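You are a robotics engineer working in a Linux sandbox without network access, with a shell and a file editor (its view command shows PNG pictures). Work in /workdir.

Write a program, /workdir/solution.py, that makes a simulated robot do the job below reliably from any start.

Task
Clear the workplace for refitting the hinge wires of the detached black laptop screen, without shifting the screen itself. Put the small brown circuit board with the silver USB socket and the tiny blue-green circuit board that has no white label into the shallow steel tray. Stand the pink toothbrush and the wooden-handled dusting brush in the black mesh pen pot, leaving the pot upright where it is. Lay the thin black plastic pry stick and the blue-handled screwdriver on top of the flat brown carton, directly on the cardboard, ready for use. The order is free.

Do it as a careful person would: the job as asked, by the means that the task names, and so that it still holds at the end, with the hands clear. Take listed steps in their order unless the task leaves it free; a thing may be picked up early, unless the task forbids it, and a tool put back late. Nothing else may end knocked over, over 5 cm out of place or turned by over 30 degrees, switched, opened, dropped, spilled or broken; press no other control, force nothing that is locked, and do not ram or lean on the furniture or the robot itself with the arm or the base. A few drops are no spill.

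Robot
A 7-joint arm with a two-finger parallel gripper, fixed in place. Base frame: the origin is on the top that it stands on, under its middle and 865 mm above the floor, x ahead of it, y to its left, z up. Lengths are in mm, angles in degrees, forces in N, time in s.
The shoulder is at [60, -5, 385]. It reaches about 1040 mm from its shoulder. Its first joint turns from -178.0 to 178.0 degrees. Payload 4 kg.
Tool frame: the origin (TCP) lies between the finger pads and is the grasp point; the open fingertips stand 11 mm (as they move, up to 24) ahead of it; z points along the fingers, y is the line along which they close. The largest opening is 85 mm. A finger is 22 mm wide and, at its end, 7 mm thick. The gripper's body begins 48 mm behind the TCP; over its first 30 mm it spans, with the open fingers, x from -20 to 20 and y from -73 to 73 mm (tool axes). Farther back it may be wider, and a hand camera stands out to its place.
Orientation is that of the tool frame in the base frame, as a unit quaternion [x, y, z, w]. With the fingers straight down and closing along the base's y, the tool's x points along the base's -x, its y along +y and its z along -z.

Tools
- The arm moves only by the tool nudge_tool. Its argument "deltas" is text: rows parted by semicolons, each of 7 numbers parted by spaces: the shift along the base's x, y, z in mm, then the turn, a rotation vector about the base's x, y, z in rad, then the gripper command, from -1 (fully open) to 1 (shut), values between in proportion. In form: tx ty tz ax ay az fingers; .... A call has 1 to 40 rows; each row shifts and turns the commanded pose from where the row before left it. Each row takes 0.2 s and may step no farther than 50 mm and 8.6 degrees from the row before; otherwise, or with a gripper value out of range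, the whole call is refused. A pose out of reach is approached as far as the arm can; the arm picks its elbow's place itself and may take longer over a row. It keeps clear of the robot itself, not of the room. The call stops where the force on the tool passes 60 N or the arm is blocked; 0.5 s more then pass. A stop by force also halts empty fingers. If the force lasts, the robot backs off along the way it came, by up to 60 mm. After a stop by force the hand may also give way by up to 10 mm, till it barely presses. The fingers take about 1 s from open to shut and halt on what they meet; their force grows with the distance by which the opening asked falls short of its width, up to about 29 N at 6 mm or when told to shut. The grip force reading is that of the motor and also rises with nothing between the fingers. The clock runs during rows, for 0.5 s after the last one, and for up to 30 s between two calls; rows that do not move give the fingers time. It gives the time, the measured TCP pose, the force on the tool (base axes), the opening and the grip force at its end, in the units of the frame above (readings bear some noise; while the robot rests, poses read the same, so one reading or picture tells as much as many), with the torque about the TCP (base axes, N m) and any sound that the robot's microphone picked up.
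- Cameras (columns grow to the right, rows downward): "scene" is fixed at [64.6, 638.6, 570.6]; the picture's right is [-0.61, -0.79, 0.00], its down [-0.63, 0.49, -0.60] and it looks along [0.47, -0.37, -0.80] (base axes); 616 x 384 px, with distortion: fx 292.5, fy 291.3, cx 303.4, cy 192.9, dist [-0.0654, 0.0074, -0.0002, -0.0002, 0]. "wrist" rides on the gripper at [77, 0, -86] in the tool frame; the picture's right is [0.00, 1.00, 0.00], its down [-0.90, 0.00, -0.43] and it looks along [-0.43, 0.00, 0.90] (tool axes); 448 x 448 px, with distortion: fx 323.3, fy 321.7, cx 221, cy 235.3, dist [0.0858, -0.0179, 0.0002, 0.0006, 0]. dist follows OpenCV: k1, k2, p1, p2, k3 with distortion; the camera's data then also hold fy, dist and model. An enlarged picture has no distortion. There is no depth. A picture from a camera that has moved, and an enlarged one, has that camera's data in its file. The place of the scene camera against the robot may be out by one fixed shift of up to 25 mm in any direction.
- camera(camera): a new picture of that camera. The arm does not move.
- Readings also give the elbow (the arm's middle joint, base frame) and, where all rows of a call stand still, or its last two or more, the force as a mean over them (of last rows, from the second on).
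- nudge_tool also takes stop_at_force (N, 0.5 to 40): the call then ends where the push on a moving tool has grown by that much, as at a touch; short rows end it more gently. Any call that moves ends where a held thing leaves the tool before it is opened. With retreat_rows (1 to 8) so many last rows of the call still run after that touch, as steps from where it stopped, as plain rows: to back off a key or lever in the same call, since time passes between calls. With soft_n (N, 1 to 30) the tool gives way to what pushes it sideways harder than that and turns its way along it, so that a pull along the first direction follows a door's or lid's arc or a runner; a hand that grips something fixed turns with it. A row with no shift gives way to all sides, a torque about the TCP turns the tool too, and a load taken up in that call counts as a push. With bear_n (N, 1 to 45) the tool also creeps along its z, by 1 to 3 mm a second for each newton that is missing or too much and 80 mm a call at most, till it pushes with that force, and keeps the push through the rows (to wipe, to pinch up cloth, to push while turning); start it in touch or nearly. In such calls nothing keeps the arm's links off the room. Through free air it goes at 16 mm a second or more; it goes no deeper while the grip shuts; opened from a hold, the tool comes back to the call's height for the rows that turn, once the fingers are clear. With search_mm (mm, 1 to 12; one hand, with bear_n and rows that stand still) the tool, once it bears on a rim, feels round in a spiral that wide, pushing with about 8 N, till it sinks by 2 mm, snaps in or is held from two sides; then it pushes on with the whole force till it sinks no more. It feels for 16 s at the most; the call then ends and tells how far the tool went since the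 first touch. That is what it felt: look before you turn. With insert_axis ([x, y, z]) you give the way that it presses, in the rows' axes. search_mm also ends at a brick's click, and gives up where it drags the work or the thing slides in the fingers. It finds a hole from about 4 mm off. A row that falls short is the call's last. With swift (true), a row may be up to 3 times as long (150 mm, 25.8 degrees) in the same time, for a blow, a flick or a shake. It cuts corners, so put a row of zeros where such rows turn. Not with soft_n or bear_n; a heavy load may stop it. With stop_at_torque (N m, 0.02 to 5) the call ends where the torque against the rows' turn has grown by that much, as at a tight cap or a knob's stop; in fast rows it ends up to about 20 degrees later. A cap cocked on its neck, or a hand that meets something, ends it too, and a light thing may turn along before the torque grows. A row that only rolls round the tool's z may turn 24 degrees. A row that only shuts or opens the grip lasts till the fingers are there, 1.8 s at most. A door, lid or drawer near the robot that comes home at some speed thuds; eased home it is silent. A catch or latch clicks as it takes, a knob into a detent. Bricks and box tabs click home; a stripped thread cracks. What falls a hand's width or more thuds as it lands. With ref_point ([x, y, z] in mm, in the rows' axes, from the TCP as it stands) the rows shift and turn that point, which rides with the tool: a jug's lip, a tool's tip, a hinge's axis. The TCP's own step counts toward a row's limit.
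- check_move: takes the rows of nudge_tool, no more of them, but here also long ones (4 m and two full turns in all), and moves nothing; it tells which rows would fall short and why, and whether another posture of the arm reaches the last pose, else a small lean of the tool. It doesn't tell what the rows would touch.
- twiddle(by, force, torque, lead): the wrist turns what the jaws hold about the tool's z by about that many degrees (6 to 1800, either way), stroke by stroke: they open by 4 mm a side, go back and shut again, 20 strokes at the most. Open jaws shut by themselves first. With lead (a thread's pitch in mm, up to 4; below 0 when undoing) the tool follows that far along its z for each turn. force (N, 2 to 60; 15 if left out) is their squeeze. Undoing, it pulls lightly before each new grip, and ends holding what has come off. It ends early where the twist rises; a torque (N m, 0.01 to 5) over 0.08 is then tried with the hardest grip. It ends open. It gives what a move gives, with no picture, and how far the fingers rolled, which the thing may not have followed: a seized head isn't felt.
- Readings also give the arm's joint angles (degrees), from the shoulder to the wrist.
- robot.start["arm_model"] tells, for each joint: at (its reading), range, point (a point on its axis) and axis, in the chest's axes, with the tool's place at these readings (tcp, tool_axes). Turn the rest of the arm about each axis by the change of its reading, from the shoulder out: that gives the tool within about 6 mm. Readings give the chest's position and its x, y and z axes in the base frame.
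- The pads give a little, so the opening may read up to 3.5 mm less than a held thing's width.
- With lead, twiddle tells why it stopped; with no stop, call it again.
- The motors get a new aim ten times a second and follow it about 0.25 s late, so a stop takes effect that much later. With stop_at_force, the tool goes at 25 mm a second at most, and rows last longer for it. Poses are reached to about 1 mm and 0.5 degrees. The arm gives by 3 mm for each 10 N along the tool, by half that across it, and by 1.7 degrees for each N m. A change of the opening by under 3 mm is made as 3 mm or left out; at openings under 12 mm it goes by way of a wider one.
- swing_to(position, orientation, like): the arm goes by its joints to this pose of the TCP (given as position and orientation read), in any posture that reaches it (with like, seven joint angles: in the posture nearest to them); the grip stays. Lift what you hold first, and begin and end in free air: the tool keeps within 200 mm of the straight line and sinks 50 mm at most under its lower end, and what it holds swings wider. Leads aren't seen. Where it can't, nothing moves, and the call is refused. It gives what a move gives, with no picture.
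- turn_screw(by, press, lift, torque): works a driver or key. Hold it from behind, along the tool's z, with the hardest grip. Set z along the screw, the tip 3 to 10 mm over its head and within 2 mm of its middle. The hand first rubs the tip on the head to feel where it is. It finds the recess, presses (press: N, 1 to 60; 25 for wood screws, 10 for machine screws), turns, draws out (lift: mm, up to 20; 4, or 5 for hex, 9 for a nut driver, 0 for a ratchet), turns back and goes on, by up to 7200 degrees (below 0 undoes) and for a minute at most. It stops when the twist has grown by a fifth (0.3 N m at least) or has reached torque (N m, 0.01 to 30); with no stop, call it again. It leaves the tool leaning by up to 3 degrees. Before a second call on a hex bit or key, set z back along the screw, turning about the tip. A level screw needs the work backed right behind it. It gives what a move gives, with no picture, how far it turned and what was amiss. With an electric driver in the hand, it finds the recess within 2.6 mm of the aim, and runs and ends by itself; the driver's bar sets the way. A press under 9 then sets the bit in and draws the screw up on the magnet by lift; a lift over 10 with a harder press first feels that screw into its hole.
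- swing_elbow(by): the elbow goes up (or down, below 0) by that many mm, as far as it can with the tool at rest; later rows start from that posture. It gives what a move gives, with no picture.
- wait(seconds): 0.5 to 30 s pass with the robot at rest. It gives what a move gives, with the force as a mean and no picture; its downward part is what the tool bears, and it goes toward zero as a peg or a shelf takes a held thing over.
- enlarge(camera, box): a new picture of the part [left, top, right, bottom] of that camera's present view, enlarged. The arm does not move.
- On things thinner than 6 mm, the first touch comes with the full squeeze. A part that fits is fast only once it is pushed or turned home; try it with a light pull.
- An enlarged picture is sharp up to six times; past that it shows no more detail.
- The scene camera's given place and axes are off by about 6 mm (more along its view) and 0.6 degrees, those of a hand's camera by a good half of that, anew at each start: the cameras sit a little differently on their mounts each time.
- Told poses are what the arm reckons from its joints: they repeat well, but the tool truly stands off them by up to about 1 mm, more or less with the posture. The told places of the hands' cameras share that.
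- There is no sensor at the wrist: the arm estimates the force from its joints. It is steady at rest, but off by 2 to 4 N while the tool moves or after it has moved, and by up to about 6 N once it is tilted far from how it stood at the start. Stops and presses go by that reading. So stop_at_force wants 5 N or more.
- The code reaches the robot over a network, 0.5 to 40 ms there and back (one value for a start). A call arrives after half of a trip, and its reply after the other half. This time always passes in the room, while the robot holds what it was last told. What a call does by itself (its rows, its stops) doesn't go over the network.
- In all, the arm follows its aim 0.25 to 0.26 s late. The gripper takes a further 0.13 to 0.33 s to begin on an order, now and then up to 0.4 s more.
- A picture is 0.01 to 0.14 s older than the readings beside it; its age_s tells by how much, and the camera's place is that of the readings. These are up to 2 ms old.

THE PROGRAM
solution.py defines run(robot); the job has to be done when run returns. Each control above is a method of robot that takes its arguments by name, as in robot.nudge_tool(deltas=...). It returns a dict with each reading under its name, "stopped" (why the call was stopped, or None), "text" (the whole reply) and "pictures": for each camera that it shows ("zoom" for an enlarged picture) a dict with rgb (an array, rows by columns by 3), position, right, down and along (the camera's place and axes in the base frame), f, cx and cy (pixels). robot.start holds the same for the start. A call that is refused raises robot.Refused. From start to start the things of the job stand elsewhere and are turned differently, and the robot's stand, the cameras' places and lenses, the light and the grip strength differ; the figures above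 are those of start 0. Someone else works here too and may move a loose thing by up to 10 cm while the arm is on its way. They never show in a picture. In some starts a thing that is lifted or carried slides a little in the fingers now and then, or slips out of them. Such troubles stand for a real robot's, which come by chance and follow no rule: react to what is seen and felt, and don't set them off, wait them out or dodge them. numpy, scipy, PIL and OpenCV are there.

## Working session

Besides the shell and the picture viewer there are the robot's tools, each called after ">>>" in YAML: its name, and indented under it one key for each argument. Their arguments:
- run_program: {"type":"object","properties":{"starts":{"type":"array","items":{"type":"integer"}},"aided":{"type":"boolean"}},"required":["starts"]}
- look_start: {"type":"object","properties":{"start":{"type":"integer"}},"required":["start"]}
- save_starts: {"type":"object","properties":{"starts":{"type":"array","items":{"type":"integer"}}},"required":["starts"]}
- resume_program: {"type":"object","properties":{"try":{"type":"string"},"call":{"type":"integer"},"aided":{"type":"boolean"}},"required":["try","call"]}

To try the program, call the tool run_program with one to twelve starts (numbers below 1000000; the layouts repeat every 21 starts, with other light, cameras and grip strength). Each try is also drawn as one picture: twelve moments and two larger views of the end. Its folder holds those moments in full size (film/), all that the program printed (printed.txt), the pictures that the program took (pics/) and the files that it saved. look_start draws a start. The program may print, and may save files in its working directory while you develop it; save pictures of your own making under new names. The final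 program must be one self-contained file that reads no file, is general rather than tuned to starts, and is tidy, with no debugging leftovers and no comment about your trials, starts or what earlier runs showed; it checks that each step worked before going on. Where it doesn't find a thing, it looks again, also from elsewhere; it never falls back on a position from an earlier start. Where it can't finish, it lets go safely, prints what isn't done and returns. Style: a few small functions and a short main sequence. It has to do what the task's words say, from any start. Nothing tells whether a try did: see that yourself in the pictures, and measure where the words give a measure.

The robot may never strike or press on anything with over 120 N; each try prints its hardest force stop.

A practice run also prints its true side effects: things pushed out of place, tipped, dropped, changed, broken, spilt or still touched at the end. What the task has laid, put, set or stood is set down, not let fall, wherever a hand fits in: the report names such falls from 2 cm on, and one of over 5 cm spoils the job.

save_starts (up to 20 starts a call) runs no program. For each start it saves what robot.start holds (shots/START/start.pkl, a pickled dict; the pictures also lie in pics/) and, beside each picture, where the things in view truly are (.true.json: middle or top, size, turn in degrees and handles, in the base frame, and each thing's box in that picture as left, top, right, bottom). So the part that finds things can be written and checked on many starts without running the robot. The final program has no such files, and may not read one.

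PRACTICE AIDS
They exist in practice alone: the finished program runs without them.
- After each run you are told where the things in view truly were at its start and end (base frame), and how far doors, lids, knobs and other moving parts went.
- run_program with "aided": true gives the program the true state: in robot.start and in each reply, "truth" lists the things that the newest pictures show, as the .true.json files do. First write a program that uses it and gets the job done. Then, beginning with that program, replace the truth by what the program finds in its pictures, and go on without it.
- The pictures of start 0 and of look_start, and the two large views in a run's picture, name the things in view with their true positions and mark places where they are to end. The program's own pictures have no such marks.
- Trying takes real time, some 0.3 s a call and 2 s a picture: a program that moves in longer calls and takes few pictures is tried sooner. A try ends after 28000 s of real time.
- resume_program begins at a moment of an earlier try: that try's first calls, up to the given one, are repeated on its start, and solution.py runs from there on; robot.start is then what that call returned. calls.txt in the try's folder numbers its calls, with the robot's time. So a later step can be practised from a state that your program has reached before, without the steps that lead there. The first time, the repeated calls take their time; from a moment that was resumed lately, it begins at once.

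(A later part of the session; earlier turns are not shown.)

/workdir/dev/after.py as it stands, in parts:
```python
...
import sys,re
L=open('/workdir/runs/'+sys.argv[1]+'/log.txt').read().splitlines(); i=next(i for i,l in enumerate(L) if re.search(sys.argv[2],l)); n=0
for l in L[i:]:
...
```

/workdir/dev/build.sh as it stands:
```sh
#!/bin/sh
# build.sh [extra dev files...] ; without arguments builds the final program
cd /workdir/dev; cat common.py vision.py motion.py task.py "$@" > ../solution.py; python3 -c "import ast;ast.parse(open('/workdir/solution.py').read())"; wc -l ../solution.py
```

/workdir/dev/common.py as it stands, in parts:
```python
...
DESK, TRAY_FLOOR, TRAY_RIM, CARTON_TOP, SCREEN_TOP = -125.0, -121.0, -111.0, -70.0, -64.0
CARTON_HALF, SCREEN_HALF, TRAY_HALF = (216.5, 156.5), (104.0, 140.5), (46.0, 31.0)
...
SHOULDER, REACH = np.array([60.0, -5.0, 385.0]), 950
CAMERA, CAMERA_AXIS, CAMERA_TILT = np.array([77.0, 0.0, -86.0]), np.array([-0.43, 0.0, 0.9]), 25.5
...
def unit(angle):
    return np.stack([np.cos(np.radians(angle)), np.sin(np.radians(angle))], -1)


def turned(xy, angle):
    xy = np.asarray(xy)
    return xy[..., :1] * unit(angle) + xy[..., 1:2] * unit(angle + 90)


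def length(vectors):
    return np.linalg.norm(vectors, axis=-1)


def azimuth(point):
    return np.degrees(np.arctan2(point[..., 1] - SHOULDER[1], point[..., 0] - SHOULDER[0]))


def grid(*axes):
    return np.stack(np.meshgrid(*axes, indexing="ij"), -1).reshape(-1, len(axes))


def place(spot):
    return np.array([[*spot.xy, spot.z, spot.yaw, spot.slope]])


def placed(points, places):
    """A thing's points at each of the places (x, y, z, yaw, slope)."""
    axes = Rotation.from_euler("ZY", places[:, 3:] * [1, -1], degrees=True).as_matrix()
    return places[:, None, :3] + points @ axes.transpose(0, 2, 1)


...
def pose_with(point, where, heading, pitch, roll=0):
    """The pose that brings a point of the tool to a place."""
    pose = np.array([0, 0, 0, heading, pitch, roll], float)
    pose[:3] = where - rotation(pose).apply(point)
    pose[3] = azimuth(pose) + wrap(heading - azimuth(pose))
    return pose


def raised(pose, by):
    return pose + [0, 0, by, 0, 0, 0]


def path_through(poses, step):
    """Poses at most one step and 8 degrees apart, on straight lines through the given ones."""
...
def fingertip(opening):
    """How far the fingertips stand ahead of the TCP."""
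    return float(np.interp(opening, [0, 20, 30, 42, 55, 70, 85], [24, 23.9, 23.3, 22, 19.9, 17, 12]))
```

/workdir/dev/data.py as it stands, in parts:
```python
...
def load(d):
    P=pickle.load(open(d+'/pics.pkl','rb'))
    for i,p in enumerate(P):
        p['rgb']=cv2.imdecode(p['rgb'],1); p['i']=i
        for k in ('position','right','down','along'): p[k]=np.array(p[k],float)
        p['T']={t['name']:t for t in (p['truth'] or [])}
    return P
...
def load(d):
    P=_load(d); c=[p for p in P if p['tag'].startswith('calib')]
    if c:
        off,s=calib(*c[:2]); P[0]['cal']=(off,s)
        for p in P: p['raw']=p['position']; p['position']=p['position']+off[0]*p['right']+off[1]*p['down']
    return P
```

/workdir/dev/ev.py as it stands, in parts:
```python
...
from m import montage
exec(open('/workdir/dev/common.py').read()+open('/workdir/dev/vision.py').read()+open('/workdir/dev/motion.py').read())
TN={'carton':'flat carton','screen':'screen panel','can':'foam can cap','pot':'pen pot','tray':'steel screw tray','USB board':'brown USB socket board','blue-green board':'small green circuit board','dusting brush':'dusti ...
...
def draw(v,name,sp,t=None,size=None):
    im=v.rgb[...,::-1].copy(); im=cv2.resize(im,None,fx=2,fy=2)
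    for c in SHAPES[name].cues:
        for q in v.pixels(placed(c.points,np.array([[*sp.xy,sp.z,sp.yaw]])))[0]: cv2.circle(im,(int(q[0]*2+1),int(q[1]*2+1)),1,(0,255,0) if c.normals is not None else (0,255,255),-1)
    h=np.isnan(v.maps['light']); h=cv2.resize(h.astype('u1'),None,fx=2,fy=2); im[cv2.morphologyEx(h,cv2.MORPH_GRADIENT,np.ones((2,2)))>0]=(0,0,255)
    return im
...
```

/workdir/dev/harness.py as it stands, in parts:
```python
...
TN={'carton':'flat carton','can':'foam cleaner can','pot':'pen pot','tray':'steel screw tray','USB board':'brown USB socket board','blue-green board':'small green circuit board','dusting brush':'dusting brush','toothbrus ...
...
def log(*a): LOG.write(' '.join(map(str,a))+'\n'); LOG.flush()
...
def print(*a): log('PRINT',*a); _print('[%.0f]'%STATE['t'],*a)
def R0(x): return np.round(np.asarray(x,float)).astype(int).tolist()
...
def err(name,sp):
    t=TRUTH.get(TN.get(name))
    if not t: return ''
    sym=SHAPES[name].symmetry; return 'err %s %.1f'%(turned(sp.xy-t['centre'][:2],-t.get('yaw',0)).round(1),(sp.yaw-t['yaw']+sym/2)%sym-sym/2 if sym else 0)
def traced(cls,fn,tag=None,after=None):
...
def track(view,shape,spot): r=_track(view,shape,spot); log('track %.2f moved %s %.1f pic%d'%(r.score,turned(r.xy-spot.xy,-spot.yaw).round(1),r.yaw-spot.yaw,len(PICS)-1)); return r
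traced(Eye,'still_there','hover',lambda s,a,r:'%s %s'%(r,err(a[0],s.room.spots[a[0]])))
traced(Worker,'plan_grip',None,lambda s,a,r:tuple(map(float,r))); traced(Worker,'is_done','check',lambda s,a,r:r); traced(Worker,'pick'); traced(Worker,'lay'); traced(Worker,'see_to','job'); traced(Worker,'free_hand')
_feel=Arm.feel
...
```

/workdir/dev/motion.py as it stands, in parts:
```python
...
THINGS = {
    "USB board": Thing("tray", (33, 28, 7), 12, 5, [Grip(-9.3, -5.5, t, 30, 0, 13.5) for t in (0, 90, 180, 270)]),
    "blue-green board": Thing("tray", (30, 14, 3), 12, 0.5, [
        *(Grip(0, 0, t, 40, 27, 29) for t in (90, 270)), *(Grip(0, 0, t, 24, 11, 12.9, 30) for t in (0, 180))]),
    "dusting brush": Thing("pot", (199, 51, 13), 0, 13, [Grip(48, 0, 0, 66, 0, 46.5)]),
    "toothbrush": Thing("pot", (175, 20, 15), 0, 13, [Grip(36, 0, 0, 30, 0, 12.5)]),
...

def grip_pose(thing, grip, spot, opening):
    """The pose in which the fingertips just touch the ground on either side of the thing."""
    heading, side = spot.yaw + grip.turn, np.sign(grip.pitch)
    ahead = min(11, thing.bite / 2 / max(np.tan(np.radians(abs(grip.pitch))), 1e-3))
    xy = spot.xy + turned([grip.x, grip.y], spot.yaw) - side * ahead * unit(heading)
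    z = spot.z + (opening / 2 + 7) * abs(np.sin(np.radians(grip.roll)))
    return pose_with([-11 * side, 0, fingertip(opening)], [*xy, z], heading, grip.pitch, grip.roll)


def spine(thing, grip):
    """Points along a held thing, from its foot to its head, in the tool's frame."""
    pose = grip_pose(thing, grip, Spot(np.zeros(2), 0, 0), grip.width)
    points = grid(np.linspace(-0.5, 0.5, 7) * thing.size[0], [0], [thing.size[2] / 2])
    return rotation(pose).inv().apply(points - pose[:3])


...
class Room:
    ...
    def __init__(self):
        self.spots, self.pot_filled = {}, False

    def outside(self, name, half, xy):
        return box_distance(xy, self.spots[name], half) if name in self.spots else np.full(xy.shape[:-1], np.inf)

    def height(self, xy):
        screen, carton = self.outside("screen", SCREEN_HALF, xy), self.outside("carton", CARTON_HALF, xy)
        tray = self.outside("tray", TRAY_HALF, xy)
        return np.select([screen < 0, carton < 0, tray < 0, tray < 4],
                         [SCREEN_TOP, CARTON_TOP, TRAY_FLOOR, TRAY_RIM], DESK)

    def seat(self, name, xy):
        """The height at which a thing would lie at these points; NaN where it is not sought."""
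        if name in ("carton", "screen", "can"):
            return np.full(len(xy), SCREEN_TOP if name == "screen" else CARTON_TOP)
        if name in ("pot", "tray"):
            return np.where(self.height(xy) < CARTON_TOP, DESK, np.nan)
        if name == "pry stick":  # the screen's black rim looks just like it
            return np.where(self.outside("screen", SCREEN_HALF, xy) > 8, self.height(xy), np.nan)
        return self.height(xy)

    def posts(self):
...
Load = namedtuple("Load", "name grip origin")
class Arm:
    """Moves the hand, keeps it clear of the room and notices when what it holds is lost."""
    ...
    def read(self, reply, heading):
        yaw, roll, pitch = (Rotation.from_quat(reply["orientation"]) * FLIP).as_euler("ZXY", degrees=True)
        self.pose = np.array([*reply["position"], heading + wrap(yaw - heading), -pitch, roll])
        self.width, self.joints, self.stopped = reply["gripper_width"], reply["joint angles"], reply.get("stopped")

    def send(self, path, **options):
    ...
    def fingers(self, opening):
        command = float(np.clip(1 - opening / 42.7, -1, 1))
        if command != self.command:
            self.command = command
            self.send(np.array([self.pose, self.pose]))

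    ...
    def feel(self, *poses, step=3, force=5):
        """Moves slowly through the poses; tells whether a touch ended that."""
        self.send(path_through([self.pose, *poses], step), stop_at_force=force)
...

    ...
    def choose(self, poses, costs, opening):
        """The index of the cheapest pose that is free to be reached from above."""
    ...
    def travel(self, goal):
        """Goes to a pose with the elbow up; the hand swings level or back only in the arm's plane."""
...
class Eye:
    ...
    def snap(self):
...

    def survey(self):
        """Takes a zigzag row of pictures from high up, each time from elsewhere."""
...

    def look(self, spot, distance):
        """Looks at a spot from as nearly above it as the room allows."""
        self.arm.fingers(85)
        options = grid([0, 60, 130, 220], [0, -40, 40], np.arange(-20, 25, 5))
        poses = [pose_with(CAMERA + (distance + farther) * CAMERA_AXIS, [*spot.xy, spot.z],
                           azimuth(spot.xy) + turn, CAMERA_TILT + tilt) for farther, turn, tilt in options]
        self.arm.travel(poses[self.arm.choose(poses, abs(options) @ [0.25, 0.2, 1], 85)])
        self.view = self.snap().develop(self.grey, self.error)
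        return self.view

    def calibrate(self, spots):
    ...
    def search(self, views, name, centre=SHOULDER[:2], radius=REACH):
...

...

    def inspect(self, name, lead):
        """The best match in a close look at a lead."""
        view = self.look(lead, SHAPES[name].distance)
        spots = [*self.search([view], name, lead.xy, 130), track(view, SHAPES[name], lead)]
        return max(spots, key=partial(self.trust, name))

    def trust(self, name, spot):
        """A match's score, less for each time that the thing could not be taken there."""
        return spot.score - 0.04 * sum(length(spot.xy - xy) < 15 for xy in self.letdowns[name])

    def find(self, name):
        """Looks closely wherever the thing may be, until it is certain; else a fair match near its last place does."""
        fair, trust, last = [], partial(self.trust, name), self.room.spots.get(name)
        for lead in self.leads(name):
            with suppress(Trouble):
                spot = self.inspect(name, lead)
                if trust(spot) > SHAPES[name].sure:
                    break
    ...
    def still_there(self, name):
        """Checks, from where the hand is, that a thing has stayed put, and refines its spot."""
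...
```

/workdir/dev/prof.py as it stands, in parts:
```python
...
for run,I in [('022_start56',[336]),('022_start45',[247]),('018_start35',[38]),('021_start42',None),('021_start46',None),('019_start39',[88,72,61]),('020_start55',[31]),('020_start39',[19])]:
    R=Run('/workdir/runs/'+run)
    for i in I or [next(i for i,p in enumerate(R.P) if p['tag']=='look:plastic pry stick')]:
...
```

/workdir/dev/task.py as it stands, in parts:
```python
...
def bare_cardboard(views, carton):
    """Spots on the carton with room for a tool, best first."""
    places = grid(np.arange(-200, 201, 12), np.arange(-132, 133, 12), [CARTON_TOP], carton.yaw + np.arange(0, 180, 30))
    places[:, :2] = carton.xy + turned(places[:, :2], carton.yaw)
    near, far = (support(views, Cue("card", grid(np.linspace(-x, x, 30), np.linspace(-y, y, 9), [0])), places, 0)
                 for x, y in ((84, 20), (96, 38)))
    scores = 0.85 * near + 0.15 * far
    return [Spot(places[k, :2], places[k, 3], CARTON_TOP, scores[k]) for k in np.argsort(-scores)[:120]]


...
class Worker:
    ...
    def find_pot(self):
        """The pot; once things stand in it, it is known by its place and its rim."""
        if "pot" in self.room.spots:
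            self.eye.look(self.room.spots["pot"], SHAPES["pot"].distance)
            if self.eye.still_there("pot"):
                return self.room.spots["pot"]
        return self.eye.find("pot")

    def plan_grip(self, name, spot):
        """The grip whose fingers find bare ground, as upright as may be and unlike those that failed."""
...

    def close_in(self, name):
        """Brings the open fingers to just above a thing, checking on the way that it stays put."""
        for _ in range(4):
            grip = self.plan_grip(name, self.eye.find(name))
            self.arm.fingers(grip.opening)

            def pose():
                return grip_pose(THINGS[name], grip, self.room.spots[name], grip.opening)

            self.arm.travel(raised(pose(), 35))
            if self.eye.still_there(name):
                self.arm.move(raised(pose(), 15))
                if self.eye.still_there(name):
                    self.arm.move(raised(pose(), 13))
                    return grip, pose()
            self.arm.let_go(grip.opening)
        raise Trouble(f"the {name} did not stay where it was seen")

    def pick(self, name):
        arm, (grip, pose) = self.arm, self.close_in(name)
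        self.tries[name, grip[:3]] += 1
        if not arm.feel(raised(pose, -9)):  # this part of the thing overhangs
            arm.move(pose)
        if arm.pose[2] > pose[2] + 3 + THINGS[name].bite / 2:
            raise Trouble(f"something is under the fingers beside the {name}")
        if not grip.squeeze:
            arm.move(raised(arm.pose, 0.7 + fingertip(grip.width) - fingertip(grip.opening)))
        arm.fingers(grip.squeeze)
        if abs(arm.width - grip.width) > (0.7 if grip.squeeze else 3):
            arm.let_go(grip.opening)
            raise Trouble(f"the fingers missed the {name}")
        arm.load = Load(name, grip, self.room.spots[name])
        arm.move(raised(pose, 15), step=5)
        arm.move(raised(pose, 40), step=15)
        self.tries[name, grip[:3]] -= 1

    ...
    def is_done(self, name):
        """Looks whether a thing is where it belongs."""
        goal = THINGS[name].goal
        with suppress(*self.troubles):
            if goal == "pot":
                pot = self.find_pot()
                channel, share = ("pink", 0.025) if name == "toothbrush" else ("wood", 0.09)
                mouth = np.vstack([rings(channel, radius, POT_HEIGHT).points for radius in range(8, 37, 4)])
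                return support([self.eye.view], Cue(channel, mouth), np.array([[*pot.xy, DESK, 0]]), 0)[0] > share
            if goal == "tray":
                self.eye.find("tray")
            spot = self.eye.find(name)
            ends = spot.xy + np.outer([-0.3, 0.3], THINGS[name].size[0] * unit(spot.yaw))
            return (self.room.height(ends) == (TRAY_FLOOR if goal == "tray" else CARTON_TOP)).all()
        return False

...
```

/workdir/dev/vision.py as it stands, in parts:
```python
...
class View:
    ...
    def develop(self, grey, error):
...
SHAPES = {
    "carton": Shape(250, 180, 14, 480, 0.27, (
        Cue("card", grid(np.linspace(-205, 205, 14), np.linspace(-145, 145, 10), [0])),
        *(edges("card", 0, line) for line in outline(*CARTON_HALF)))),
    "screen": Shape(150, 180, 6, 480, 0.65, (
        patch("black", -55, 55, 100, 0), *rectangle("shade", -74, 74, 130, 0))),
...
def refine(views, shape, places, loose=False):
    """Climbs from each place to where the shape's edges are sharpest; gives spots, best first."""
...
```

```bash
cd /workdir && python3 - <<'E'
p='/workdir/dev/motion.py'; s=open(p).read()
old=s[s.index('def grip_pose('):s.index('def spine(')]
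new='''def grip_pose(thing, grip, spot, opening):
    """The pose in which the fingertips are level with the thing's underside, on either side of it."""
    side, facing = np.sign(grip.pitch), unit(grip.turn)
    ahead = min(11, thing.bite / 2 / max(np.tan(np.radians(abs(grip.pitch))), 1e-3))
    point = np.r_[[grip.x, grip.y] - side * ahead * facing, (opening / 2 + 7) * abs(np.sin(np.radians(grip.roll)))]
    return pose_with([-11 * side, 0, fingertip(opening)], placed(point[None], place(spot))[0, 0],
                     spot.yaw + grip.turn, grip.pitch + spot.slope * facing[0], grip.roll)


'''
s=s.replace(old,new)
s=s.replace('''        if name == "pry stick":  # the screen's black rim looks just like it
            return np.where(self.outside("screen", SCREEN_HALF, xy) > 8, self.height(xy), np.nan)
        return self.height(xy)
''','''        sought = length(xy - SHOULDER[:2]) < REACH
        if name == "pry stick":  # the screen's black rim looks just like it
            sought &= self.outside("screen", SCREEN_HALF, xy) > 8
        return np.where(sought, self.height(xy), np.nan)
''')
s=s.replace('''    def look(self, spot, distance):
        """Looks at a spot from as nearly above it as the room allows."""''','''    def look(self, spot, distance, turn=0, tilt=0):
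        """Looks at a spot from above, or turned and tilted from there, as nearly as the room allows."""''')
s=s.replace('''        poses = [pose_with(CAMERA + (distance + farther) * CAMERA_AXIS, [*spot.xy, spot.z],
                           azimuth(spot.xy) + turn, CAMERA_TILT + tilt) for farther, turn, tilt in options]
        self.arm.travel(poses[self.arm.choose(poses, abs(options) @ [0.25, 0.2, 1], 85)])
        self.view = self.snap().develop(self.grey, self.error)
        return self.view
''','''        poses = [pose_with(CAMERA + (distance + farther) * CAMERA_AXIS, [*spot.xy, spot.z],
                           azimuth(spot.xy) + heading, CAMERA_TILT + pitch) for farther, heading, pitch in options]
        self.arm.travel(poses[self.arm.choose(poses, abs(options - [0, turn, tilt]) @ [0.25, 0.2, 1], 85)])
        return self.snap().develop(self.grey, self.error)
''')
old=s[s.index('    def inspect('):s.index('    def trust(')]
new='''    def inspect(self, name, lead):
        """The best match in a close look at a lead."""
        self.view = self.look(lead, SHAPES[name].distance)
        spots = [*self.search([self.view], name, lead.xy, 130), track(self.view, SHAPES[name], lead)]
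        spots.sort(key=partial(self.trust, name), reverse=True)
        return self.gauge(name, spots) if self.letdowns[name] and spots[0].score > 0.4 else spots[0]

    def gauge(self, name, spots):
        """A thing that has fallen may lie on or lean against another; two more looks from the sides tell."""
        shape, flat = SHAPES[name], spots[0]
        views = [self.view, *(self.look(flat, shape.distance, turn, -20) for turn in (-40, 40))]
        propped = triangulate(views, shape, spots[:3])
        if propped.score < refine(views, shape, place(flat))[0].score + 0.03:
            return flat
        return track(self.view, shape, propped)

'''
s=s.replace(old,new)
open(p,'w').write(s)
p='/workdir/dev/task.py'; s=open(p).read()
s=s.replace('''    places = grid(np.arange(-200, 201, 12), np.arange(-132, 133, 12), [CARTON_TOP], carton.yaw + np.arange(0, 180, 30))
    places[:, :2] = carton.xy + turned(places[:, :2], carton.yaw)
''','''    places = grid(np.arange(-200, 201, 12), np.arange(-132, 133, 12), [CARTON_TOP], np.arange(0, 180, 30), [0])
    places[:, :2], places[:, 3] = carton.xy + turned(places[:, :2], carton.yaw), places[:, 3] + carton.yaw
''')
s=s.replace("np.array([[*pot.xy, DESK, 0]]), 0)[0] > share","place(pot), 0)[0] > share")
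s=s.replace('''        if "pot" in self.room.spots:
            self.eye.look(self.room.spots["pot"], SHAPES["pot"].distance)
            if self.eye.still_there("pot"):
                return self.room.spots["pot"]
        return self.eye.find("pot")
''','''        if "pot" in self.room.spots:
            self.eye.look(self.room.spots["pot"], SHAPES["pot"].distance)
            if self.eye.still_there("pot"):
                return self.room.spots["pot"]
        return self.eye.find("pot")
''')
s=s.replace('''        if not arm.feel(raised(pose, -9)):  # this part of the thing overhangs
            arm.move(pose)
''','''        if not arm.feel(raised(pose, -9)):  # this part of the thing is off the ground
            arm.move(raised(pose, -3))
''')
open(p,'w').write(s)
p='/workdir/dev/ev.py'; s=open(p).read()
s=s.replace("np.array([[*sp.xy,sp.z,sp.yaw]])","place(sp)"); open(p,'w').write(s)
p='/workdir/dev/harness.py'; s=open(p).read()
s=s.replace("traced(Eye,'still_there'","""def tr(name):
    t=TRUTH.get(TN.get(name)); return ' true z %s tilt %s'%(t['centre'][2],t.get('tilt')) if t else ''
traced(Eye,'gauge','gauge',lambda s,a,r:'flat %.2f -> %.2f z %.0f slope %.0f %s%s'%(a[1][0].score,r.score,r.z,r.slope,err(a[0],r),tr(a[0])))
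_tri=triangulate
def triangulate(views,shape,spots): r=_tri(views,shape,spots); log('tri %.2f vs %.2f z %.0f slope %.0f pic%d'%(r.score,refine(views,shape,place(spots[0]))[0].score,r.z,r.slope,len(PICS)-1)); return r
traced(Eye,'still_there'""")
open(p,'w').write(s)
E
cat > dev/drops.py <<'E'

# drop every thing once, near the carton's edge (EDGE) or anywhere on its way
DROPPED=set(); _move=Arm.move; RNG=np.random.default_rng(); EDGE=True
def move(s,*poses,step=40):
    if s.load and s.load.name not in DROPPED and step==40 and length((poses[-1]-s.pose)[:3])>30:
        path=path_through([s.pose,*poses],step); k=RNG.integers(1,min(len(path),40)); go=RNG.random()<(.55 if THINGS[s.load.name].goal=='pot' and poses[-1][4]<50 else 1)
        if EDGE:
            fine=path_through([s.pose,*poses],5); want=RNG.uniform(0,15) if THINGS[s.load.name].goal=='tray' else RNG.uniform(5,60)+(35 if THINGS[s.load.name].goal=='pot' else 0)
            gap=abs(s.room.outside('carton',CARTON_HALF,fine[:,:2])-want); k=int(gap.argmin()); go=gap[k]<5 and k>0
            if go: _move(s,fine[k]); path=np.array([s.pose,s.pose]); k=1
        if go:
            DROPPED.add(s.load.name); s.send(path[:k+1]); log('DROP',s.load.name,R0(s.pose))
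            s.robot.nudge_tool(deltas='0 0 0 0 0 0 %.2f'%(1-(s.width+8)/42.7)); s.robot.wait(seconds=.5); s.send(np.array([s.pose,s.pose]))
    _move(s,*poses,step=step)
Arm.move=move
E
sed -n '/def leads/,/def still_there/p' dev/motion.py
```

```text
    def leads(self, name):
        """Places worth a close look: where the thing last was, then what one survey or another suggests."""
        stale = name in self.room.spots
        if stale:
            yield self.room.spots[name]
        for fresh in (stale, True):
            if fresh:
                self.survey()
            tried = []
            for spot in self.search(self.overview, name):
                if len(tried) < 4 and spot.score > 0.42 and all(length(spot.xy - xy) > 60 for xy in tried):
                    tried.append(spot.xy)
                    yield spot

    def inspect(self, name, lead):
        """The best match in a close look at a lead."""
        self.view = self.look(lead, SHAPES[name].distance)
        spots = [*self.search([self.view], name, lead.xy, 130), track(self.view, SHAPES[name], lead)]
        spots.sort(key=partial(self.trust, name), reverse=True)
        return self.gauge(name, spots) if self.letdowns[name] and spots[0].score > 0.4 else spots[0]

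    def gauge(self, name, spots):
        """A thing that has fallen may lie on or lean against another; two more looks from the sides tell."""
        shape, flat = SHAPES[name], spots[0]
        views = [self.view, *(self.look(flat, shape.distance, turn, -20) for turn in (-40, 40))]
        propped = triangulate(views, shape, spots[:3])
        if propped.score < refine(views, shape, place(flat))[0].score + 0.03:
            return flat
        return track(self.view, shape, propped)

    def trust(self, name, spot):
        """A match's score, less for each time that the thing could not be taken there."""
        return spot.score - 0.04 * sum(length(spot.xy - xy) < 15 for xy in self.letdowns[name])

    def find(self, name):
        """Looks closely wherever the thing may be, until it is certain; else a fair match near its last place does."""
        fair, trust, last = [], partial(self.trust, name), self.room.spots.get(name)
        for lead in self.leads(name):
            with suppress(Trouble):
                spot = self.inspect(name, lead)
                if trust(spot) > SHAPES[name].sure:
                    break
                if spot.score > SHAPES[name].sure - 0.12 and (not last or length(spot.xy - last.xy) < 160):
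                    fair.append(spot)
        else:
            if not fair:
                raise Missing(f"the {name} was not found")
            spot = self.inspect(name, max(fair, key=trust))
        self.room.spots[name] = spot
        return spot

    def still_there(self, name):
```

```bash
cd /workdir && python3 - <<'E'
p='/workdir/dev/motion.py'; s=open(p).read()
s=s.replace('''        self.spots, self.pot_filled = {}, False
''','''        self.spots, self.handled, self.pot_filled = {}, set(), False
''')
s=s.replace('''        stale = name in self.room.spots
        if stale:
            yield self.room.spots[name]
        for fresh in (stale, True):
            if fresh:
                self.survey()
            tried = []
            for spot in self.search(self.overview, name):
''','''        last = self.room.spots.get(name)
        region = (last.xy, 300) if name in self.room.handled else ()
        if last:
            yield last
        for fresh in (last, True):
            if fresh:
                self.survey()
            tried = []
            for spot in self.search(self.overview, name, *region):
''')
open(p,'w').write(s)
p='/workdir/dev/task.py'; s=open(p).read()
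s=s.replace('''    def close_in(self, name):
        """Brings the open fingers to just above a thing, checking on the way that it stays put."""
        for _ in range(4):
            grip = self.plan_grip(name, self.eye.find(name))
''','''    def drag_out(self, name, spot):
        """Draws a thing away from the carton's wall, with the shut fingertips resting on it."""
        arm, thickness, ways = self.arm, THINGS[name].size[2], self.room.spots["carton"].yaw + np.arange(0, 360, 90)
        way = ways[np.argmax(self.room.outside("carton", CARTON_HALF, spot.xy + 30 * unit(ways)))]
        lean, gap = min(1.5 * thickness, 10), self.room.outside("carton", CARTON_HALF, spot.xy)
        point = np.r_[spot.xy + max(23 - 0.8 * lean - gap, 0) * unit(way), DESK + thickness]
        poses = [pose_with([0, 0, fingertip(0)], point, *angles) for angles in ((way, -lean), (way + 180, lean))]
        pose = poses[arm.choose([raised(pose, 70) for pose in poses], [0, 0], 0)]
        arm.fingers(0)
        arm.travel(raised(pose, 70))
        if arm.feel(raised(pose, -9)) and arm.pose[2] < pose[2] + 6:
            arm.send(path_through([arm.pose, arm.pose + np.r_[40 * unit(way), 0, 0, 0, 0]], 3), bear_n=6)
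        arm.move(raised(arm.pose, 70), step=15)

    def close_in(self, name):
        """Brings the open fingers to just above a thing, checking on the way that it stays put."""
        for _ in range(4):
            spot = self.eye.find(name)
            if spot.z < DESK + 8 and self.room.outside("carton", CARTON_HALF, spot.xy) < THINGS[name].size[1] / 2 + 20:
                self.drag_out(name, spot)
                spot = self.eye.find(name)
            grip = self.plan_grip(name, spot)
''')
s=s.replace('''        arm.load = Load(name, grip, self.room.spots[name])
''','''        arm.load = Load(name, grip, self.room.spots[name])
        self.room.handled.add(name)
''')
open(p,'w').write(s)
p='/workdir/dev/harness.py'; s=open(p).read()
s=s.replace("traced(Worker,'pick');","traced(Worker,'pick'); traced(Worker,'drag_out',None,lambda s,a,r:'gap %.0f'%s.room.outside('carton',CARTON_HALF,a[1].xy));")
open(p,'w').write(s)
E
cat > dev/ds.py <<'E'
# ds.py GLOB : per dropped thing, what followed
import sys,glob,re
for d in sorted(glob.glob('/workdir/runs/'+sys.argv[1])):
    L=open(d+'/log.txt').read().splitlines(); print('==',d.split('/')[-1]); line=''
    for i,l in enumerate(L):
        l=l.replace('blue-green board','teal')
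        if l.startswith('DROP'): print('  ',line); line='%d %s:'%(i,l[5:l.index('[')])
        elif l.startswith('gauge'): line+=' G['+re.sub(r'gauge .* flat |err |true |\.0\b','',l)+']'
        elif l.startswith('drag_out'): line+=' DRAG '+l[l.index('gap'):]
        elif l.startswith('survey') and i>30: line+=' S'
        elif l.startswith('PRINT') and 'slipped' not in l: line+=' !'+l.split(': ')[-1][:32]
        elif l.startswith('is_done'): line+=' =%s'%l.split()[-1][0]
        elif 'force on the tool pass' in l: line+=' FORCE'
    print('  ',line)
E
dev/build.sh harness.py drops.py
```

```text
1069 ../solution.py
```

>>> run_program:
  starts: [79,80,81]
  aided: true

```text
start 79: the program ran to its end; ended at 4740 s after 3211 calls; force stops 0; side effects: pry stick was dropped, not set down; plastic pry stick was let fall 8 cm into its place; picture: runs/025_start79/film.png
truly, at the start (base frame, mm): brown USB socket board middle [665.0, -112.0, -61.0], turned 106.0 degrees; screw tray top [544.0, 375.0, -121.0], turned -49.0 degrees; small green circuit board middle [612.0, 34.0, -69.0], turned -3.0 degrees; steel screw tray middle [544.0, 375.0, -118.0], turned -49.0 degrees; pink toothbrush middle [497.0, -40.0, -63.0], turned 44.0 degrees; pen pot middle [749.0, 378.0, -75.0], turned -45.0 degrees; dusting brush middle [487.0, -116.0, -64.0], turned 37.0 degrees; plastic pry stick middle [710.0, 174.0, -123.0], turned 46.0 degrees; flat carton middle [571.0, -78.0, -98.0], turned -45.0 degrees; small cross screwdriver middle [474.0, 241.0, -119.0], turned -142.0 degrees; foam can cap middle [377.0, 13.0, 157.0], turned 39.0 degrees; foam cleaner can middle [377.0, 13.0, 40.0], turned 39.0 degrees; steel bracket middle [436.0,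 73.0, -69.0], turned 20.0 degrees; rubber bumper middle [463.0, 0.0, -69.0], turned -58.0 degrees; small star screwdriver middle [668.0, 220.0, -119.0], turned 43.0 degrees; curved tweezers middle [593.0, -31.0, -69.0], turned -75.0 degrees
truly, at the end (base frame, mm): brown USB socket board middle [532.0, 395.0, -118.0], turned 131.0 degrees; screw tray top [544.0, 375.0, -121.0], turned -49.0 degrees; small green circuit board middle [513.0, 372.0, -114.0], turned -118.0 degrees; steel screw tray middle [544.0, 375.0, -118.0], turned -49.0 degrees; pink toothbrush middle [773.0, 366.0, -38.0], turned 25.0 degrees; pen pot middle [749.0, 377.0, -75.0], turned -45.0 degrees; dusting brush middle [768.0, 389.0, -36.0], turned 25.0 degrees; plastic pry stick middle [654.0, 95.0, -123.0], turned -43.0 degrees; flat carton middle [571.0, -78.0, -98.0], turned -45.0 degrees; small cross screwdriver middle [516.0, 46.0, -65.0], turned -165.0 degrees; foam can cap middle [377.0, 14.0, 157.0], turned 39.0 degrees; wireless card middle [622.0, 382.0, -124.0], turned -39.0 degrees; spare memory module middle [665.0, 354.0, -124.0], turned -45.0 degrees
truly, parts that move: curved tweezers leg turns from 0 (shut) to 3 (open) degrees: -0 at the start, -0 to -0 on the way, -0 at the end; far hinge inner screw turns from 0 (shut) to 720 (open) degrees: 0 at the start, 0 to 0 on the way, 0 at the end; far hinge outer screw turns from 0 (shut) to 720 (open) degrees: 0 at the start, 0 to 0 on the way, 0 at the end; straight tweezers leg turns from 0 (shut) to 3 (open) degrees: -0 at the start, -0 to 2.8 on the way, -0 at the end; near hinge arm turns from 0 (shut) to 120 (open) degrees: 0 at the start, 0 to 0 on the way, 0 at the end; far hinge arm turns from 0 (shut) to 120 (open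) degrees: 0 at the start, 0 to 0 on the way, 0 at the end
[92] USB board: the USB board slipped out
[210] blue-green board: the blue-green board slipped out
[236] blue-green board: something is under the fingers beside the blue-green board
[263] blue-green board: something is under the fingers beside the blue-green board
[372] blue-green board: the blue-green board slipped out
[416] dusting brush: the dusting brush slipped out
[490] toothbrush: the toothbrush slipped out
[566] pry stick: the fingers missed the pry stick
[602] pry stick: the pry stick slipped out
[772] pry stick: no pose is within reach and clear
[1355] pry stick: no pose is within reach and clear
[1578] screwdriver: the screwdriver slipped out
[1947] blue-green board: the blue-green board did not stay where it was seen
[2046] blue-green board: the blue-green board did not stay where it was seen
[2739] blue-green board: the blue-green board did not stay where it was seen
[3599] blue-green board: the blue-green board did not stay where it was seen
[3982] pry stick: no pose is within reach and clear
[4202] pry stick: the fingers missed the pry stick
[4374] the pry stick was not found
[4740] Not done: the blue-green board is not in its place, the pry stick is not in its place

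start 80: the program ran to its end; ended at 4772 s after 3318 calls; force stops 0; side effects: usb board was dropped, not set down; pry stick was dropped, not set down; plastic pry stick was let fall 7 cm into its place; picture: runs/025_start80/film.png
truly, at the start (base frame, mm): brown USB socket board middle [704.0, -188.0, -61.0], turned 92.0 degrees; screw tray top [617.0, 284.0, -121.0], turned -63.0 degrees; small green circuit board middle [518.0, 145.0, -69.0], turned -58.0 degrees; steel screw tray middle [617.0, 284.0, -118.0], turned -63.0 degrees; pink toothbrush middle [497.0, -40.0, -63.0], turned 44.0 degrees; pen pot middle [749.0, 377.0, -75.0], turned -45.0 degrees; dusting brush middle [487.0, -117.0, -64.0], turned 37.0 degrees; plastic pry stick middle [710.0, 174.0, -123.0], turned 46.0 degrees; flat carton middle [571.0, -78.0, -98.0], turned -45.0 degrees; small cross screwdriver middle [684.0, 196.0, -119.0], turned 49.0 degrees; foam can cap middle [377.0, 13.0, 157.0], turned 39.0 degrees; wireless card middle [622.0, 382.0, -124.0], turned -39.0 degrees; foam cleaner can middle [377.0, 13.0, 40.0], turned 39.0 degrees
truly, at the end (base frame, mm): brown USB socket board middle [665.0, 93.0, -122.0], turned 174.0 degrees; screw tray top [618.0, 283.0, -121.0], turned -67.0 degrees; small green circuit board middle [622.0, 262.0, -120.0], turned -155.0 degrees; steel screw tray middle [618.0, 283.0, -118.0], turned -67.0 degrees; pink toothbrush middle [648.0, 194.0, -118.0], turned 40.0 degrees; pen pot middle [749.0, 377.0, -75.0], turned -45.0 degrees; dusting brush middle [770.0, 386.0, -36.0], turned 23.0 degrees; plastic pry stick middle [632.0, 129.0, -122.0], turned 11.0 degrees; flat carton middle [550.0, -90.0,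 -98.0], turned -41.0 degrees; small cross screwdriver middle [508.0, -15.0, -65.0], turned 104.0 degrees; foam can cap middle [350.0, -14.0, 157.0], turned 43.0 degrees; foam cleaner can middle [350.0, -14.0, 40.0], turned 43.0 degrees; curved tweezers middle [569.0, -43.0, -69.0], turned -70.0 degrees; curved tweezers leg middle [568.0, -42.0, -66.0], turned to -0.0 degrees (shut 0.0, open 3.0); small star screwdriver middle [668.0, 229.0, -119.0], turned 41.0 degrees; steel bracket middle [404.0, 50.0, -69.0], turned 24.0 degrees
truly, parts that move: curved tweezers leg turns from 0 (shut) to 3 (open) degrees: -0 at the start, -0 to -0 on the way, -0 at the end; straight tweezers leg turns from 0 (shut) to 3 (open) degrees: -0 at the start, -0 to -0 on the way, -0 at the end; far hinge arm turns from 0 (shut) to 120 (open) degrees: 0 at the start, 0 to 0 on the way, 0 at the end; far hinge inner screw turns from 0 (shut) to 720 (open) degrees: 0 at the start, 0 to 0 on the way, 0 at the end; far hinge outer screw turns from 0 (shut) to 720 (open) degrees: 0 at the start, 0 to 0 on the way, 0 at the end; near hinge arm turns from 0 (shut) to 120 (open) degrees: 0 at the start, 0 to 0 on the way, 0 at the end
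[95] USB board: the USB board slipped out
[264] the USB board was not found
[283] blue-green board: the blue-green board slipped out
[313] blue-green board: the blue-green board slipped out
[403] dusting brush: the dusting brush slipped out
[496] toothbrush: the toothbrush slipped out
[520] toothbrush: something is under the fingers beside the toothbrush
[639] toothbrush: something is under the fingers beside the toothbrush
[760] toothbrush: something is under the fingers beside the toothbrush
[796] pry stick: the pry stick slipped out
[1002] pry stick: the pry stick slipped out
[1028] pry stick: something is under the fingers beside the pry stick
[1072] pry stick: the fingers missed the pry stick
[1174] screwdriver: something is under the fingers beside the screwdriver
[1198] screwdriver: something is under the fingers beside the screwdriver
[1223] screwdriver: something is under the fingers beside the screwdriver
[1263] screwdriver: something is under the fingers beside the screwdriver
[1824] USB board: no pose is within reach and clear
[2288] USB board: no pose is within reach and clear
[2936] USB board: there is no room for the fingers beside the USB board
[3407] USB board: no pose is within reach and clear
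[3684] toothbrush: something is under the fingers beside the toothbrush
[3809] toothbrush: something is under the fingers beside the toothbrush
[3927] toothbrush: something is under the fingers beside the toothbrush
[4046] toothbrush: something is under the fingers beside the toothbrush
[4138] pry stick: no pose is within reach and clear
[4155] pry stick: no pose is within reach and clear
[4219] pry stick: no pose is within reach and clear
[4292] pry stick: no pose is within reach and clear
[4468] screwdriver: something is under the fingers beside the screwdriver
[4515] screwdriver: the screwdriver slipped out
[4772] Not done: the USB board is not in its place, the toothbrush is not in its place, the pry stick is not in its place

start 81: the program ran to its end; ended at 3666 s after 2483 calls; force stops 0; side effects: usb board tipped; usb board was dropped, not set down; picture: runs/025_start81/film.png
truly, at the start (base frame, mm): brown USB socket board middle [773.0, -158.0, -61.0], turned 149.0 degrees; screw tray top [546.0, 363.0, -121.0], turned 72.0 degrees; small green circuit board middle [569.0, 93.0, -69.0], turned 72.0 degrees; steel screw tray middle [546.0, 363.0, -118.0], turned 72.0 degrees; pink toothbrush middle [532.0, -5.0, -63.0], turned 44.0 degrees; pen pot middle [785.0, 413.0, -75.0], turned -45.0 degrees; dusting brush middle [522.0, -81.0, -64.0], turned 37.0 degrees; plastic pry stick middle [745.0, 210.0, -123.0], turned 46.0 degrees; flat carton middle [606.0, -42.0, -98.0], turned -45.0 degrees; small cross screwdriver middle [720.0, 231.0, -119.0], turned 49.0 degrees; foam can cap middle [412.0, 49.0, 157.0], turned 39.0 degrees; foam cleaner can middle [412.0, 49.0, 40.0], turned 39.0 degrees; steel bracket middle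 [471.0, 108.0, -69.0], turned 20.0 degrees; rubber bumper middle [499.0, 36.0, -69.0], turned -58.0 degrees; curved tweezers middle [628.0, 4.0, -69.0], turned -75.0 degrees; curved tweezers leg middle [627.0, 5.0, -66.0], turned to -0.0 degrees (shut 0.0, open 3.0)
truly, at the end (base frame, mm): brown USB socket board middle [617.0, 191.0, -122.0], turned 44.0 degrees; screw tray top [547.0, 364.0, -121.0], turned 71.0 degrees; small green circuit board middle [537.0, 343.0, -119.0], turned -18.0 degrees; steel screw tray middle [547.0, 364.0, -118.0], turned 71.0 degrees; pink toothbrush middle [648.0, 183.0, -118.0], turned -59.0 degrees; pen pot middle [785.0, 413.0, -75.0], turned -45.0 degrees; dusting brush middle [805.0, 423.0, -36.0], turned 29.0 degrees; plastic pry stick middle [613.0, 106.0, -67.0], turned -46.0 degrees; flat carton middle [606.0, -42.0, -98.0], turned -45.0 degrees; small cross screwdriver middle [551.0, 82.0, -65.0], turned 4.0 degrees; foam can cap middle [412.0, 49.0, 157.0], turned 39.0 degrees; foam cleaner can middle [412.0, 49.0, 40.0], turned 39.0 degrees; steel bracket middle [471.0, 108.0, -69.0], turned 20.0 degrees; curved tweezers middle [629.0, 4.0, -69.0], turned -75.0 degrees; small star screwdriver middle [719.0, 266.0, -120.0], turned 34.0 degrees; curved tweezers leg middle [628.0, 5.0, -66.0], turned to -0.0 degrees (shut 0.0, open 3.0)
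truly, parts that move: curved tweezers leg turns from 0 (shut) to 3 (open) degrees: -0 at the start, -0 to -0 on the way, -0 at the end; far hinge inner screw turns from 0 (shut) to 720 (open) degrees: 0 at the start, 0 to 0 on the way, 0 at the end; far hinge outer screw turns from 0 (shut) to 720 (open) degrees: 0 at the start, 0 to 0 on the way, 0 at the end; far hinge arm turns from 0 (shut) to 120 (open) degrees: 0 at the start, 0 to 0 on the way, 0 at the end; straight tweezers leg turns from 0 (shut) to 3 (open) degrees: -0 at the start, -0 to 1 on the way, -0 at the end; near hinge arm turns from 0 (shut) to 120 (open) degrees: 0 at the start, 0 to 0 on the way, 0 at the end
[98] USB board: the USB board slipped out
[258] the USB board was not found
[282] blue-green board: the blue-green board slipped out
[310] blue-green board: the fingers missed the blue-green board
[391] blue-green board: the fingers missed the blue-green board
[501] blue-green board: the blue-green board did not stay where it was seen
[674] dusting brush: the dusting brush slipped out
[751] toothbrush: the toothbrush slipped out
[786] toothbrush: the toothbrush slipped out
[918] toothbrush: the fingers missed the toothbrush
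[955] toothbrush: the fingers missed the toothbrush
[995] pry stick: the pry stick slipped out
[1208] pry stick: the pry stick did not stay where it was seen
[1329] pry stick: the fingers missed the pry stick
[1694] the pry stick was not found
[1724] screwdriver: the screwdriver slipped out
[1757] screwdriver: the screwdriver did not come to rest where it should
[2616] the USB board was not found
[2781] blue-green board: the fingers missed the blue-green board
[2870] toothbrush: the fingers missed the toothbrush
[2890] toothbrush: no pose is within reach and clear
[2908] toothbrush: no pose is within reach and clear
[3020] toothbrush: no pose is within reach and clear
[3666] Not done: the USB board is not in its place, the toothbrush is not in its place
```

```bash
cd /workdir && python3 dev/ds.py '025_start*' | cut -c1-520; python3 - <<'E'
import re,subprocess
for r in (79,80,81):
    L=open('/workdir/runs/025_start%d/log.txt'%r).read().splitlines()
    for i,l in enumerate(L):
        if l.startswith('DROP'):
            m=next(x for x in L[i:] if x.startswith('search') and ' n1 ' in x and l[5:9] in x); print(r,l[5:20],m[8:60])
E
```

```text
== 025_start79
   
   66 USB board : G[0.42 -> 0.42 z -70 slope 0 [  4.  157.9] -81.7 z -119 tilt 9] S G[0.90 -> 0.90 z -125 slope 0 [-0.4  2.1] -1.7 z -119 tilt 9] G[0.84 -> 0.84 z -121 slope 0 [0.1 1.1] -0.2 z -118 tilt 0] =T
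   176 teal : G[0.90 -> 0.90 z -125 slope 0 [-2.6 -1.3] 1.9 z -123 tilt 0] !something is under the fingers b G[0.94 -> 0.94 z -125 slope 0 [-1.1 -0.7] 0 z -123 tilt 0] !something is under the fingers b G[0.94 -> 0.94 z -125 slope 0 [-1.4 -0.6] 0 z -123 tilt 0] S G[0.68 -> 0.68 z -125 slope 0 [-18.5 187.1] 65.7 z -123 tilt 0] G[0.80 -> 0.80 z -125 slope 0 [-1.1  0.4] 0.8 z -123 tilt 0] G[0.94 -> 0.94 z -125 slope 0 [-1.1 -1. ] 0.3 z -123 tilt 0] =F G[0.94 -> 0.94 z -125 slope 0 [-1.1 -0.7] 0.4 z -123 tilt 0] G[0.93 
   381 dusting brush : =F G[0.74 -> 0.93 z -93 slope -22 [-2.5 -0.7] 0.4 z -85 tilt 158] =T
   462 toothbrush : =F G[0.75 -> 0.76 z -120 slope 0 [-0.5 -0.1] 0.2 z -118 tilt 179] =T !the fingers missed the pry stick G[0.92 -> 0.92 z -125 slope 0 [-1.3 -0.5] 0.2 z -122 tilt 176]
   572 pry stick : G[0.71 -> 0.71 z -125 slope 0 [ 0.8 -1.5] -0.4 z -123 tilt 0] S G[0.59 -> 0.59 z -125 slope 0 [189.4  -0. ] -178.6 z -123 tilt 0] G[0.66 -> 0.66 z -125 slope 0 [-8.4 -1. ] -179.9 z -123 tilt 0] G[0.66 -> 0.65 z -109 slope -24 [126.8 315.4] 5.1 z -123 tilt 0] G[0.67 -> 0.71 z -59 slope 42 [110.5 305.1] -21 z -123 tilt 0] S G[0.69 -> 0.69 z -125 slope 0 [ 0.3 -1.5] -0.4 z -123 tilt 0] G[0.64 -> 0.55 z -57 slope -29 [37.  -1.1] 179.3 z -123 tilt 0] G[0.64 -> 0.64 z -125 slope 0 [189.    4.3] 177.8 z
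   1211 screwdriver : G[0.94 -> 0.94 z -125 slope 0 [0.3 0.8] 0.1 z -119 tilt 0] G[0.90 -> 0.90 z -70 slope 0 [0.3 1.2] -0.2 z -65 tilt 0] =T G[0.88 -> 0.88 z -70 slope 0 [0.3 1.1] 0 z -65 tilt 0] =T G[0.68 -> 0.68 z -125 slope 0 [-10.5  -1.5] -179.6 z -123 tilt 0] S G[0.71 -> 0.74 z -129 slope -3 [ 0.3 -2.2] -0.4 z -123 tilt 0] G[0.59 -> 0.56 z -124 slope -8 [196.3  -0.9] 1.6 z -123 tilt 0] G[0.64 -> 0.64 z -110 slope -5 [244.  186.9] -91.7 z -123 tilt 0] G[0.65 -> 0.66 z -111 slope -19 [128.3 316. ] 3.1 z -123 ti
== 025_start80
   
   68 USB board : G[0.59 -> 0.59 z -125 slope 0 [-3.  -1.9] -45.2 z -122 tilt 163] S G[0.69 -> 0.68 z -68 slope 0 [ 75.2 215.2] -95.7 z -122 tilt 163] G[0.61 -> 0.61 z -125 slope 0 [-5.6  0.9] -30.8 z -122 tilt 163] G[0.69 -> 0.69 z -64 slope 0 [ 82.7 221.1] -94.9 z -122 tilt 163] G[0.70 -> 0.70 z -70 slope 0 [160.4 139.6] 80.3 z -122 tilt 163] S G[0.69 -> 0.69 z -64 slope 0 [104.9 234.6] -95.7 z -122 tilt 163] G[0.60 -> 0.59 z -121 slope 0 [-0.4 -0.5] -0.2 z -122 tilt 163] G[0.65 -> 0.65 z -69 slope 0 [156.9 138.8
   248 teal : G[0.87 -> 0.87 z -125 slope 0 [-1. -1.] -3.5 z -124 tilt 175] G[0.94 -> 0.94 z -121 slope 0 [ 0.9 -0.1] 0.5 z -120 tilt 175] =T
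   336 dusting brush : =F G[0.66 -> 0.88 z -80 slope -23 [-3.   0.3] 0.4 z -80 tilt 158] G[0.92 -> 0.92 z -86 slope -23 [-2.4 -1.1] -0.2 z -80 tilt 158] =T
   436 toothbrush : =F G[0.68 -> 0.68 z -125 slope 0 [-1.2  0.8] 0.4 z -118 tilt 3] !something is under the fingers b =F G[0.64 -> 0.64 z -125 slope 0 [-0.2  2.5] 2.3 z -118 tilt 3] S G[0.64 -> 0.64 z -125 slope 0 [0.4 2.9] 2 z -118 tilt 3] S G[0.63 -> 0.63 z -125 slope 0 [0.3 2.8] 2.4 z -118 tilt 3] G[0.63 -> 0.63 z -125 slope 0 [-0.2  2.9] 2.1 z -118 tilt 3] !something is under the fingers b =F G[0.62 -> 0.62 z -125 slope 0 [-0.5  2.5] 2.4 z -118 tilt 3] S G[0.63 -> 0.63 z -125 slope 0 [-0.4  2.6] 2.2 z -118 tilt
   3297 screwdriver : G[0.94 -> 0.94 z -118 slope 5 [0.4 0.9] -0.6 z -114 tilt 5] G[0.89 -> 0.89 z -70 slope 0 [ 0.1 -0.4] 0 z -65 tilt 0] =T G[0.90 -> 0.90 z -70 slope 0 [ 0.2 -0.6] 0 z -65 tilt 0] =T G[0.87 -> 0.90 z -89 slope -55 [257.8 368.4] 118.1 z -122 tilt 176] =F =F =T G[0.94 -> 0.94 z -121 slope 0 [ 0.5 -0.2] 0.5 z -120 tilt 175] =T G[0.63 -> 0.63 z -118 slope 0 [-4.1 -1.6] -21 z -122 tilt 164] S G[0.65 -> 0.65 z -125 slope 0 [ 71.1 -58.1] 93.9 z -122 tilt 164] G[0.67 -> 0.67 z -125 slope 0 [ 73.7 -53.6] 
== 025_start81
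   
   66 USB board : G[0.64 -> 0.65 z -124 slope 0 [-9.2  1.6] -18.2 z -122 tilt 163] S G[0.67 -> 0.67 z -70 slope 0 [-217.1  -43. ] -145.8 z -122 tilt 163] G[0.64 -> 0.64 z -70 slope 0 [-281.2   -8. ] -51.4 z -122 tilt 163] G[0.67 -> 0.66 z -68 slope 0 [-146.3  -38.3] 80 z -122 tilt 163] G[0.61 -> 0.61 z -125 slope 0 [-2.4 -0.1] -60.3 z -122 tilt 163] S G[0.69 -> 0.69 z -70 slope 0 [-216.9  -42.4] -144.5 z -122 tilt 163] G[0.64 -> 0.64 z -70 slope 0 [-206.6  -61.8] 37.8 z -122 tilt 163] G[0.68 -> 0.71 z -85 slope 0 [
   210 teal : G[0.92 -> 0.92 z -125 slope 0 [1.  0.5] 0.4 z -123 tilt 0] !the fingers missed the teal G[0.91 -> 0.91 z -125 slope 0 [0.2 0.1] 0.6 z -123 tilt 0] G[0.92 -> 0.92 z -125 slope 0 [ 0.4 -0.1] 0.6 z -123 tilt 0] G[0.91 -> 0.91 z -125 slope 0 [ 0.3 -0.3] 0.6 z -123 tilt 0] !the fingers missed the teal G[0.92 -> 0.92 z -125 slope 0 [0.1 0.5] 1.3 z -123 tilt 0] =F G[0.91 -> 0.91 z -125 slope 0 [0.  0.4] 1.3 z -123 tilt 0] G[0.92 -> 0.92 z -125 slope 0 [0.3 0.6] 1 z -123 tilt 0] G[0.91 -> 0.91 z -125 slope 0 
   553 dusting brush : =F G[0.72 -> 0.94 z -91 slope -20 [-1.2 -1.8] 0 z -84 tilt 157] =T =F G[0.80 -> 0.80 z -70 slope 0 [1. 0.] 0.9 z -63 tilt 3]
   672 toothbrush : =F G[0.67 -> 0.67 z -125 slope 0 [-0.6 -0.9] -2.2 z -117 tilt 8] S G[0.68 -> 0.68 z -125 slope 0 [ 0.1 -0.7] -2.5 z -117 tilt 8] S G[0.69 -> 0.69 z -125 slope 0 [ 0.5 -0.8] -2.4 z -117 tilt 8] G[0.67 -> 0.67 z -125 slope 0 [-0.1 -0.9] -2.4 z -117 tilt 8] !the fingers missed the toothbrus =F G[0.76 -> 0.76 z -125 slope 0 [ 0.  -0.2] -0.4 z -118 tilt 5] !the fingers missed the toothbrus =F
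   839 pry stick : G[0.72 -> 0.73 z -125 slope 2 [-0.9 -0.1] -178.5 z -115 tilt 133] S G[0.78 -> 0.78 z -121 slope -7 [-2.1  0.7] 0 z -115 tilt 133] G[0.64 -> 0.58 z -143 slope -8 [ 124.1 -164.2] 134.6 z -115 tilt 133] G[0.67 -> 0.59 z -21 slope 16 [289.5  31.2] -44.5 z -115 tilt 133] G[0.66 -> 0.66 z -125 slope 0 [ 136.3 -173.1] 135.6 z -115 tilt 133] S G[0.78 -> 0.82 z -120 slope -10 [-1.1  0.5] 0.2 z -115 tilt 133] G[0.79 -> 0.79 z -120 slope -10 [-1.5  0.4] 0.2 z -115 tilt 133] G[0.83 -> 0.83 z -122 slope -10 [
   1338 screwdriver : G[0.86 -> 0.87 z -122 slope -8 [-1.   0.1] 0.1 z -116 tilt 104] !the screwdriver did not come to  G[0.90 -> 0.91 z -121 slope -8 [-0.9 -0.5] -0.2 z -116 tilt 86] G[0.88 -> 0.90 z -73 slope -1 [-0.9  0. ] -0.5 z -65 tilt 90] =T G[0.90 -> 0.90 z -73 slope -1 [-1.1  0. ] -0.5 z -65 tilt 90] =T G[0.84 -> 0.66 z -79 slope 42 [  83.3 -143.9] -48.2 z -115 tilt 91] S G[0.64 -> 0.61 z -122 slope 2 [-0.4  0.3] 179.9 z -115 tilt 91] G[0.66 -> 0.65 z -114 slope 9 [101.8 -59.5] 39.8 z -115 tilt 91] G[0.69 
79 USB board [609, USB board n1 pic20 0.42@[545, 17] 0.42@[544, 18]
79 blue-green boar blue-green board n1 pic48 0.90@[678, 170] 0.90@[678,
79 dusting brush [ dusting brush n1 pic103 0.74@[649, 138] 0.57@[661, 5
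79 toothbrush [632 toothbrush n1 pic119 0.75@[676, 160] 0.48@[703, 161]
79 pry stick [664, pry stick n1 pic137 0.71@[653, 93] 0.66@[646, 101]
79 screwdriver [49 screwdriver n1 pic400 0.94@[477, 221] 0.94@[477, 221
80 USB board [663, USB board n1 pic20 0.59@[656, 105] 0.59@[656, 105]
80 blue-green boar blue-green board n1 pic80 0.87@[543, 287] 0.87@[543,
80 dusting brush [ dusting brush n1 pic98 0.66@[635, 128] 0.49@[603, 32
80 toothbrush [633 toothbrush n1 pic119 0.68@[651, 188] 0.35@[656, 196]
80 screwdriver [62 screwdriver n1 pic1310 0.94@[631, 138] 0.94@[631, 13
81 USB board [625, USB board n1 pic20 0.64@[622, 187] 0.56@[627, 191]
81 blue-green boar blue-green board n1 pic74 0.92@[505, 249] 0.92@[505,
81 dusting brush [ dusting brush n1 pic176 0.72@[687, 154] 0.54@[584, 2
81 toothbrush [656 toothbrush n1 pic201 0.67@[653, 187] 0.67@[653, 186]
81 pry stick [697, pry stick n1 pic253 0.72@[691, 182] 0.59@[720, 230]
81 screwdriver [67 screwdriver n1 pic442 0.86@[702, 218] 0.86@[702, 218
```

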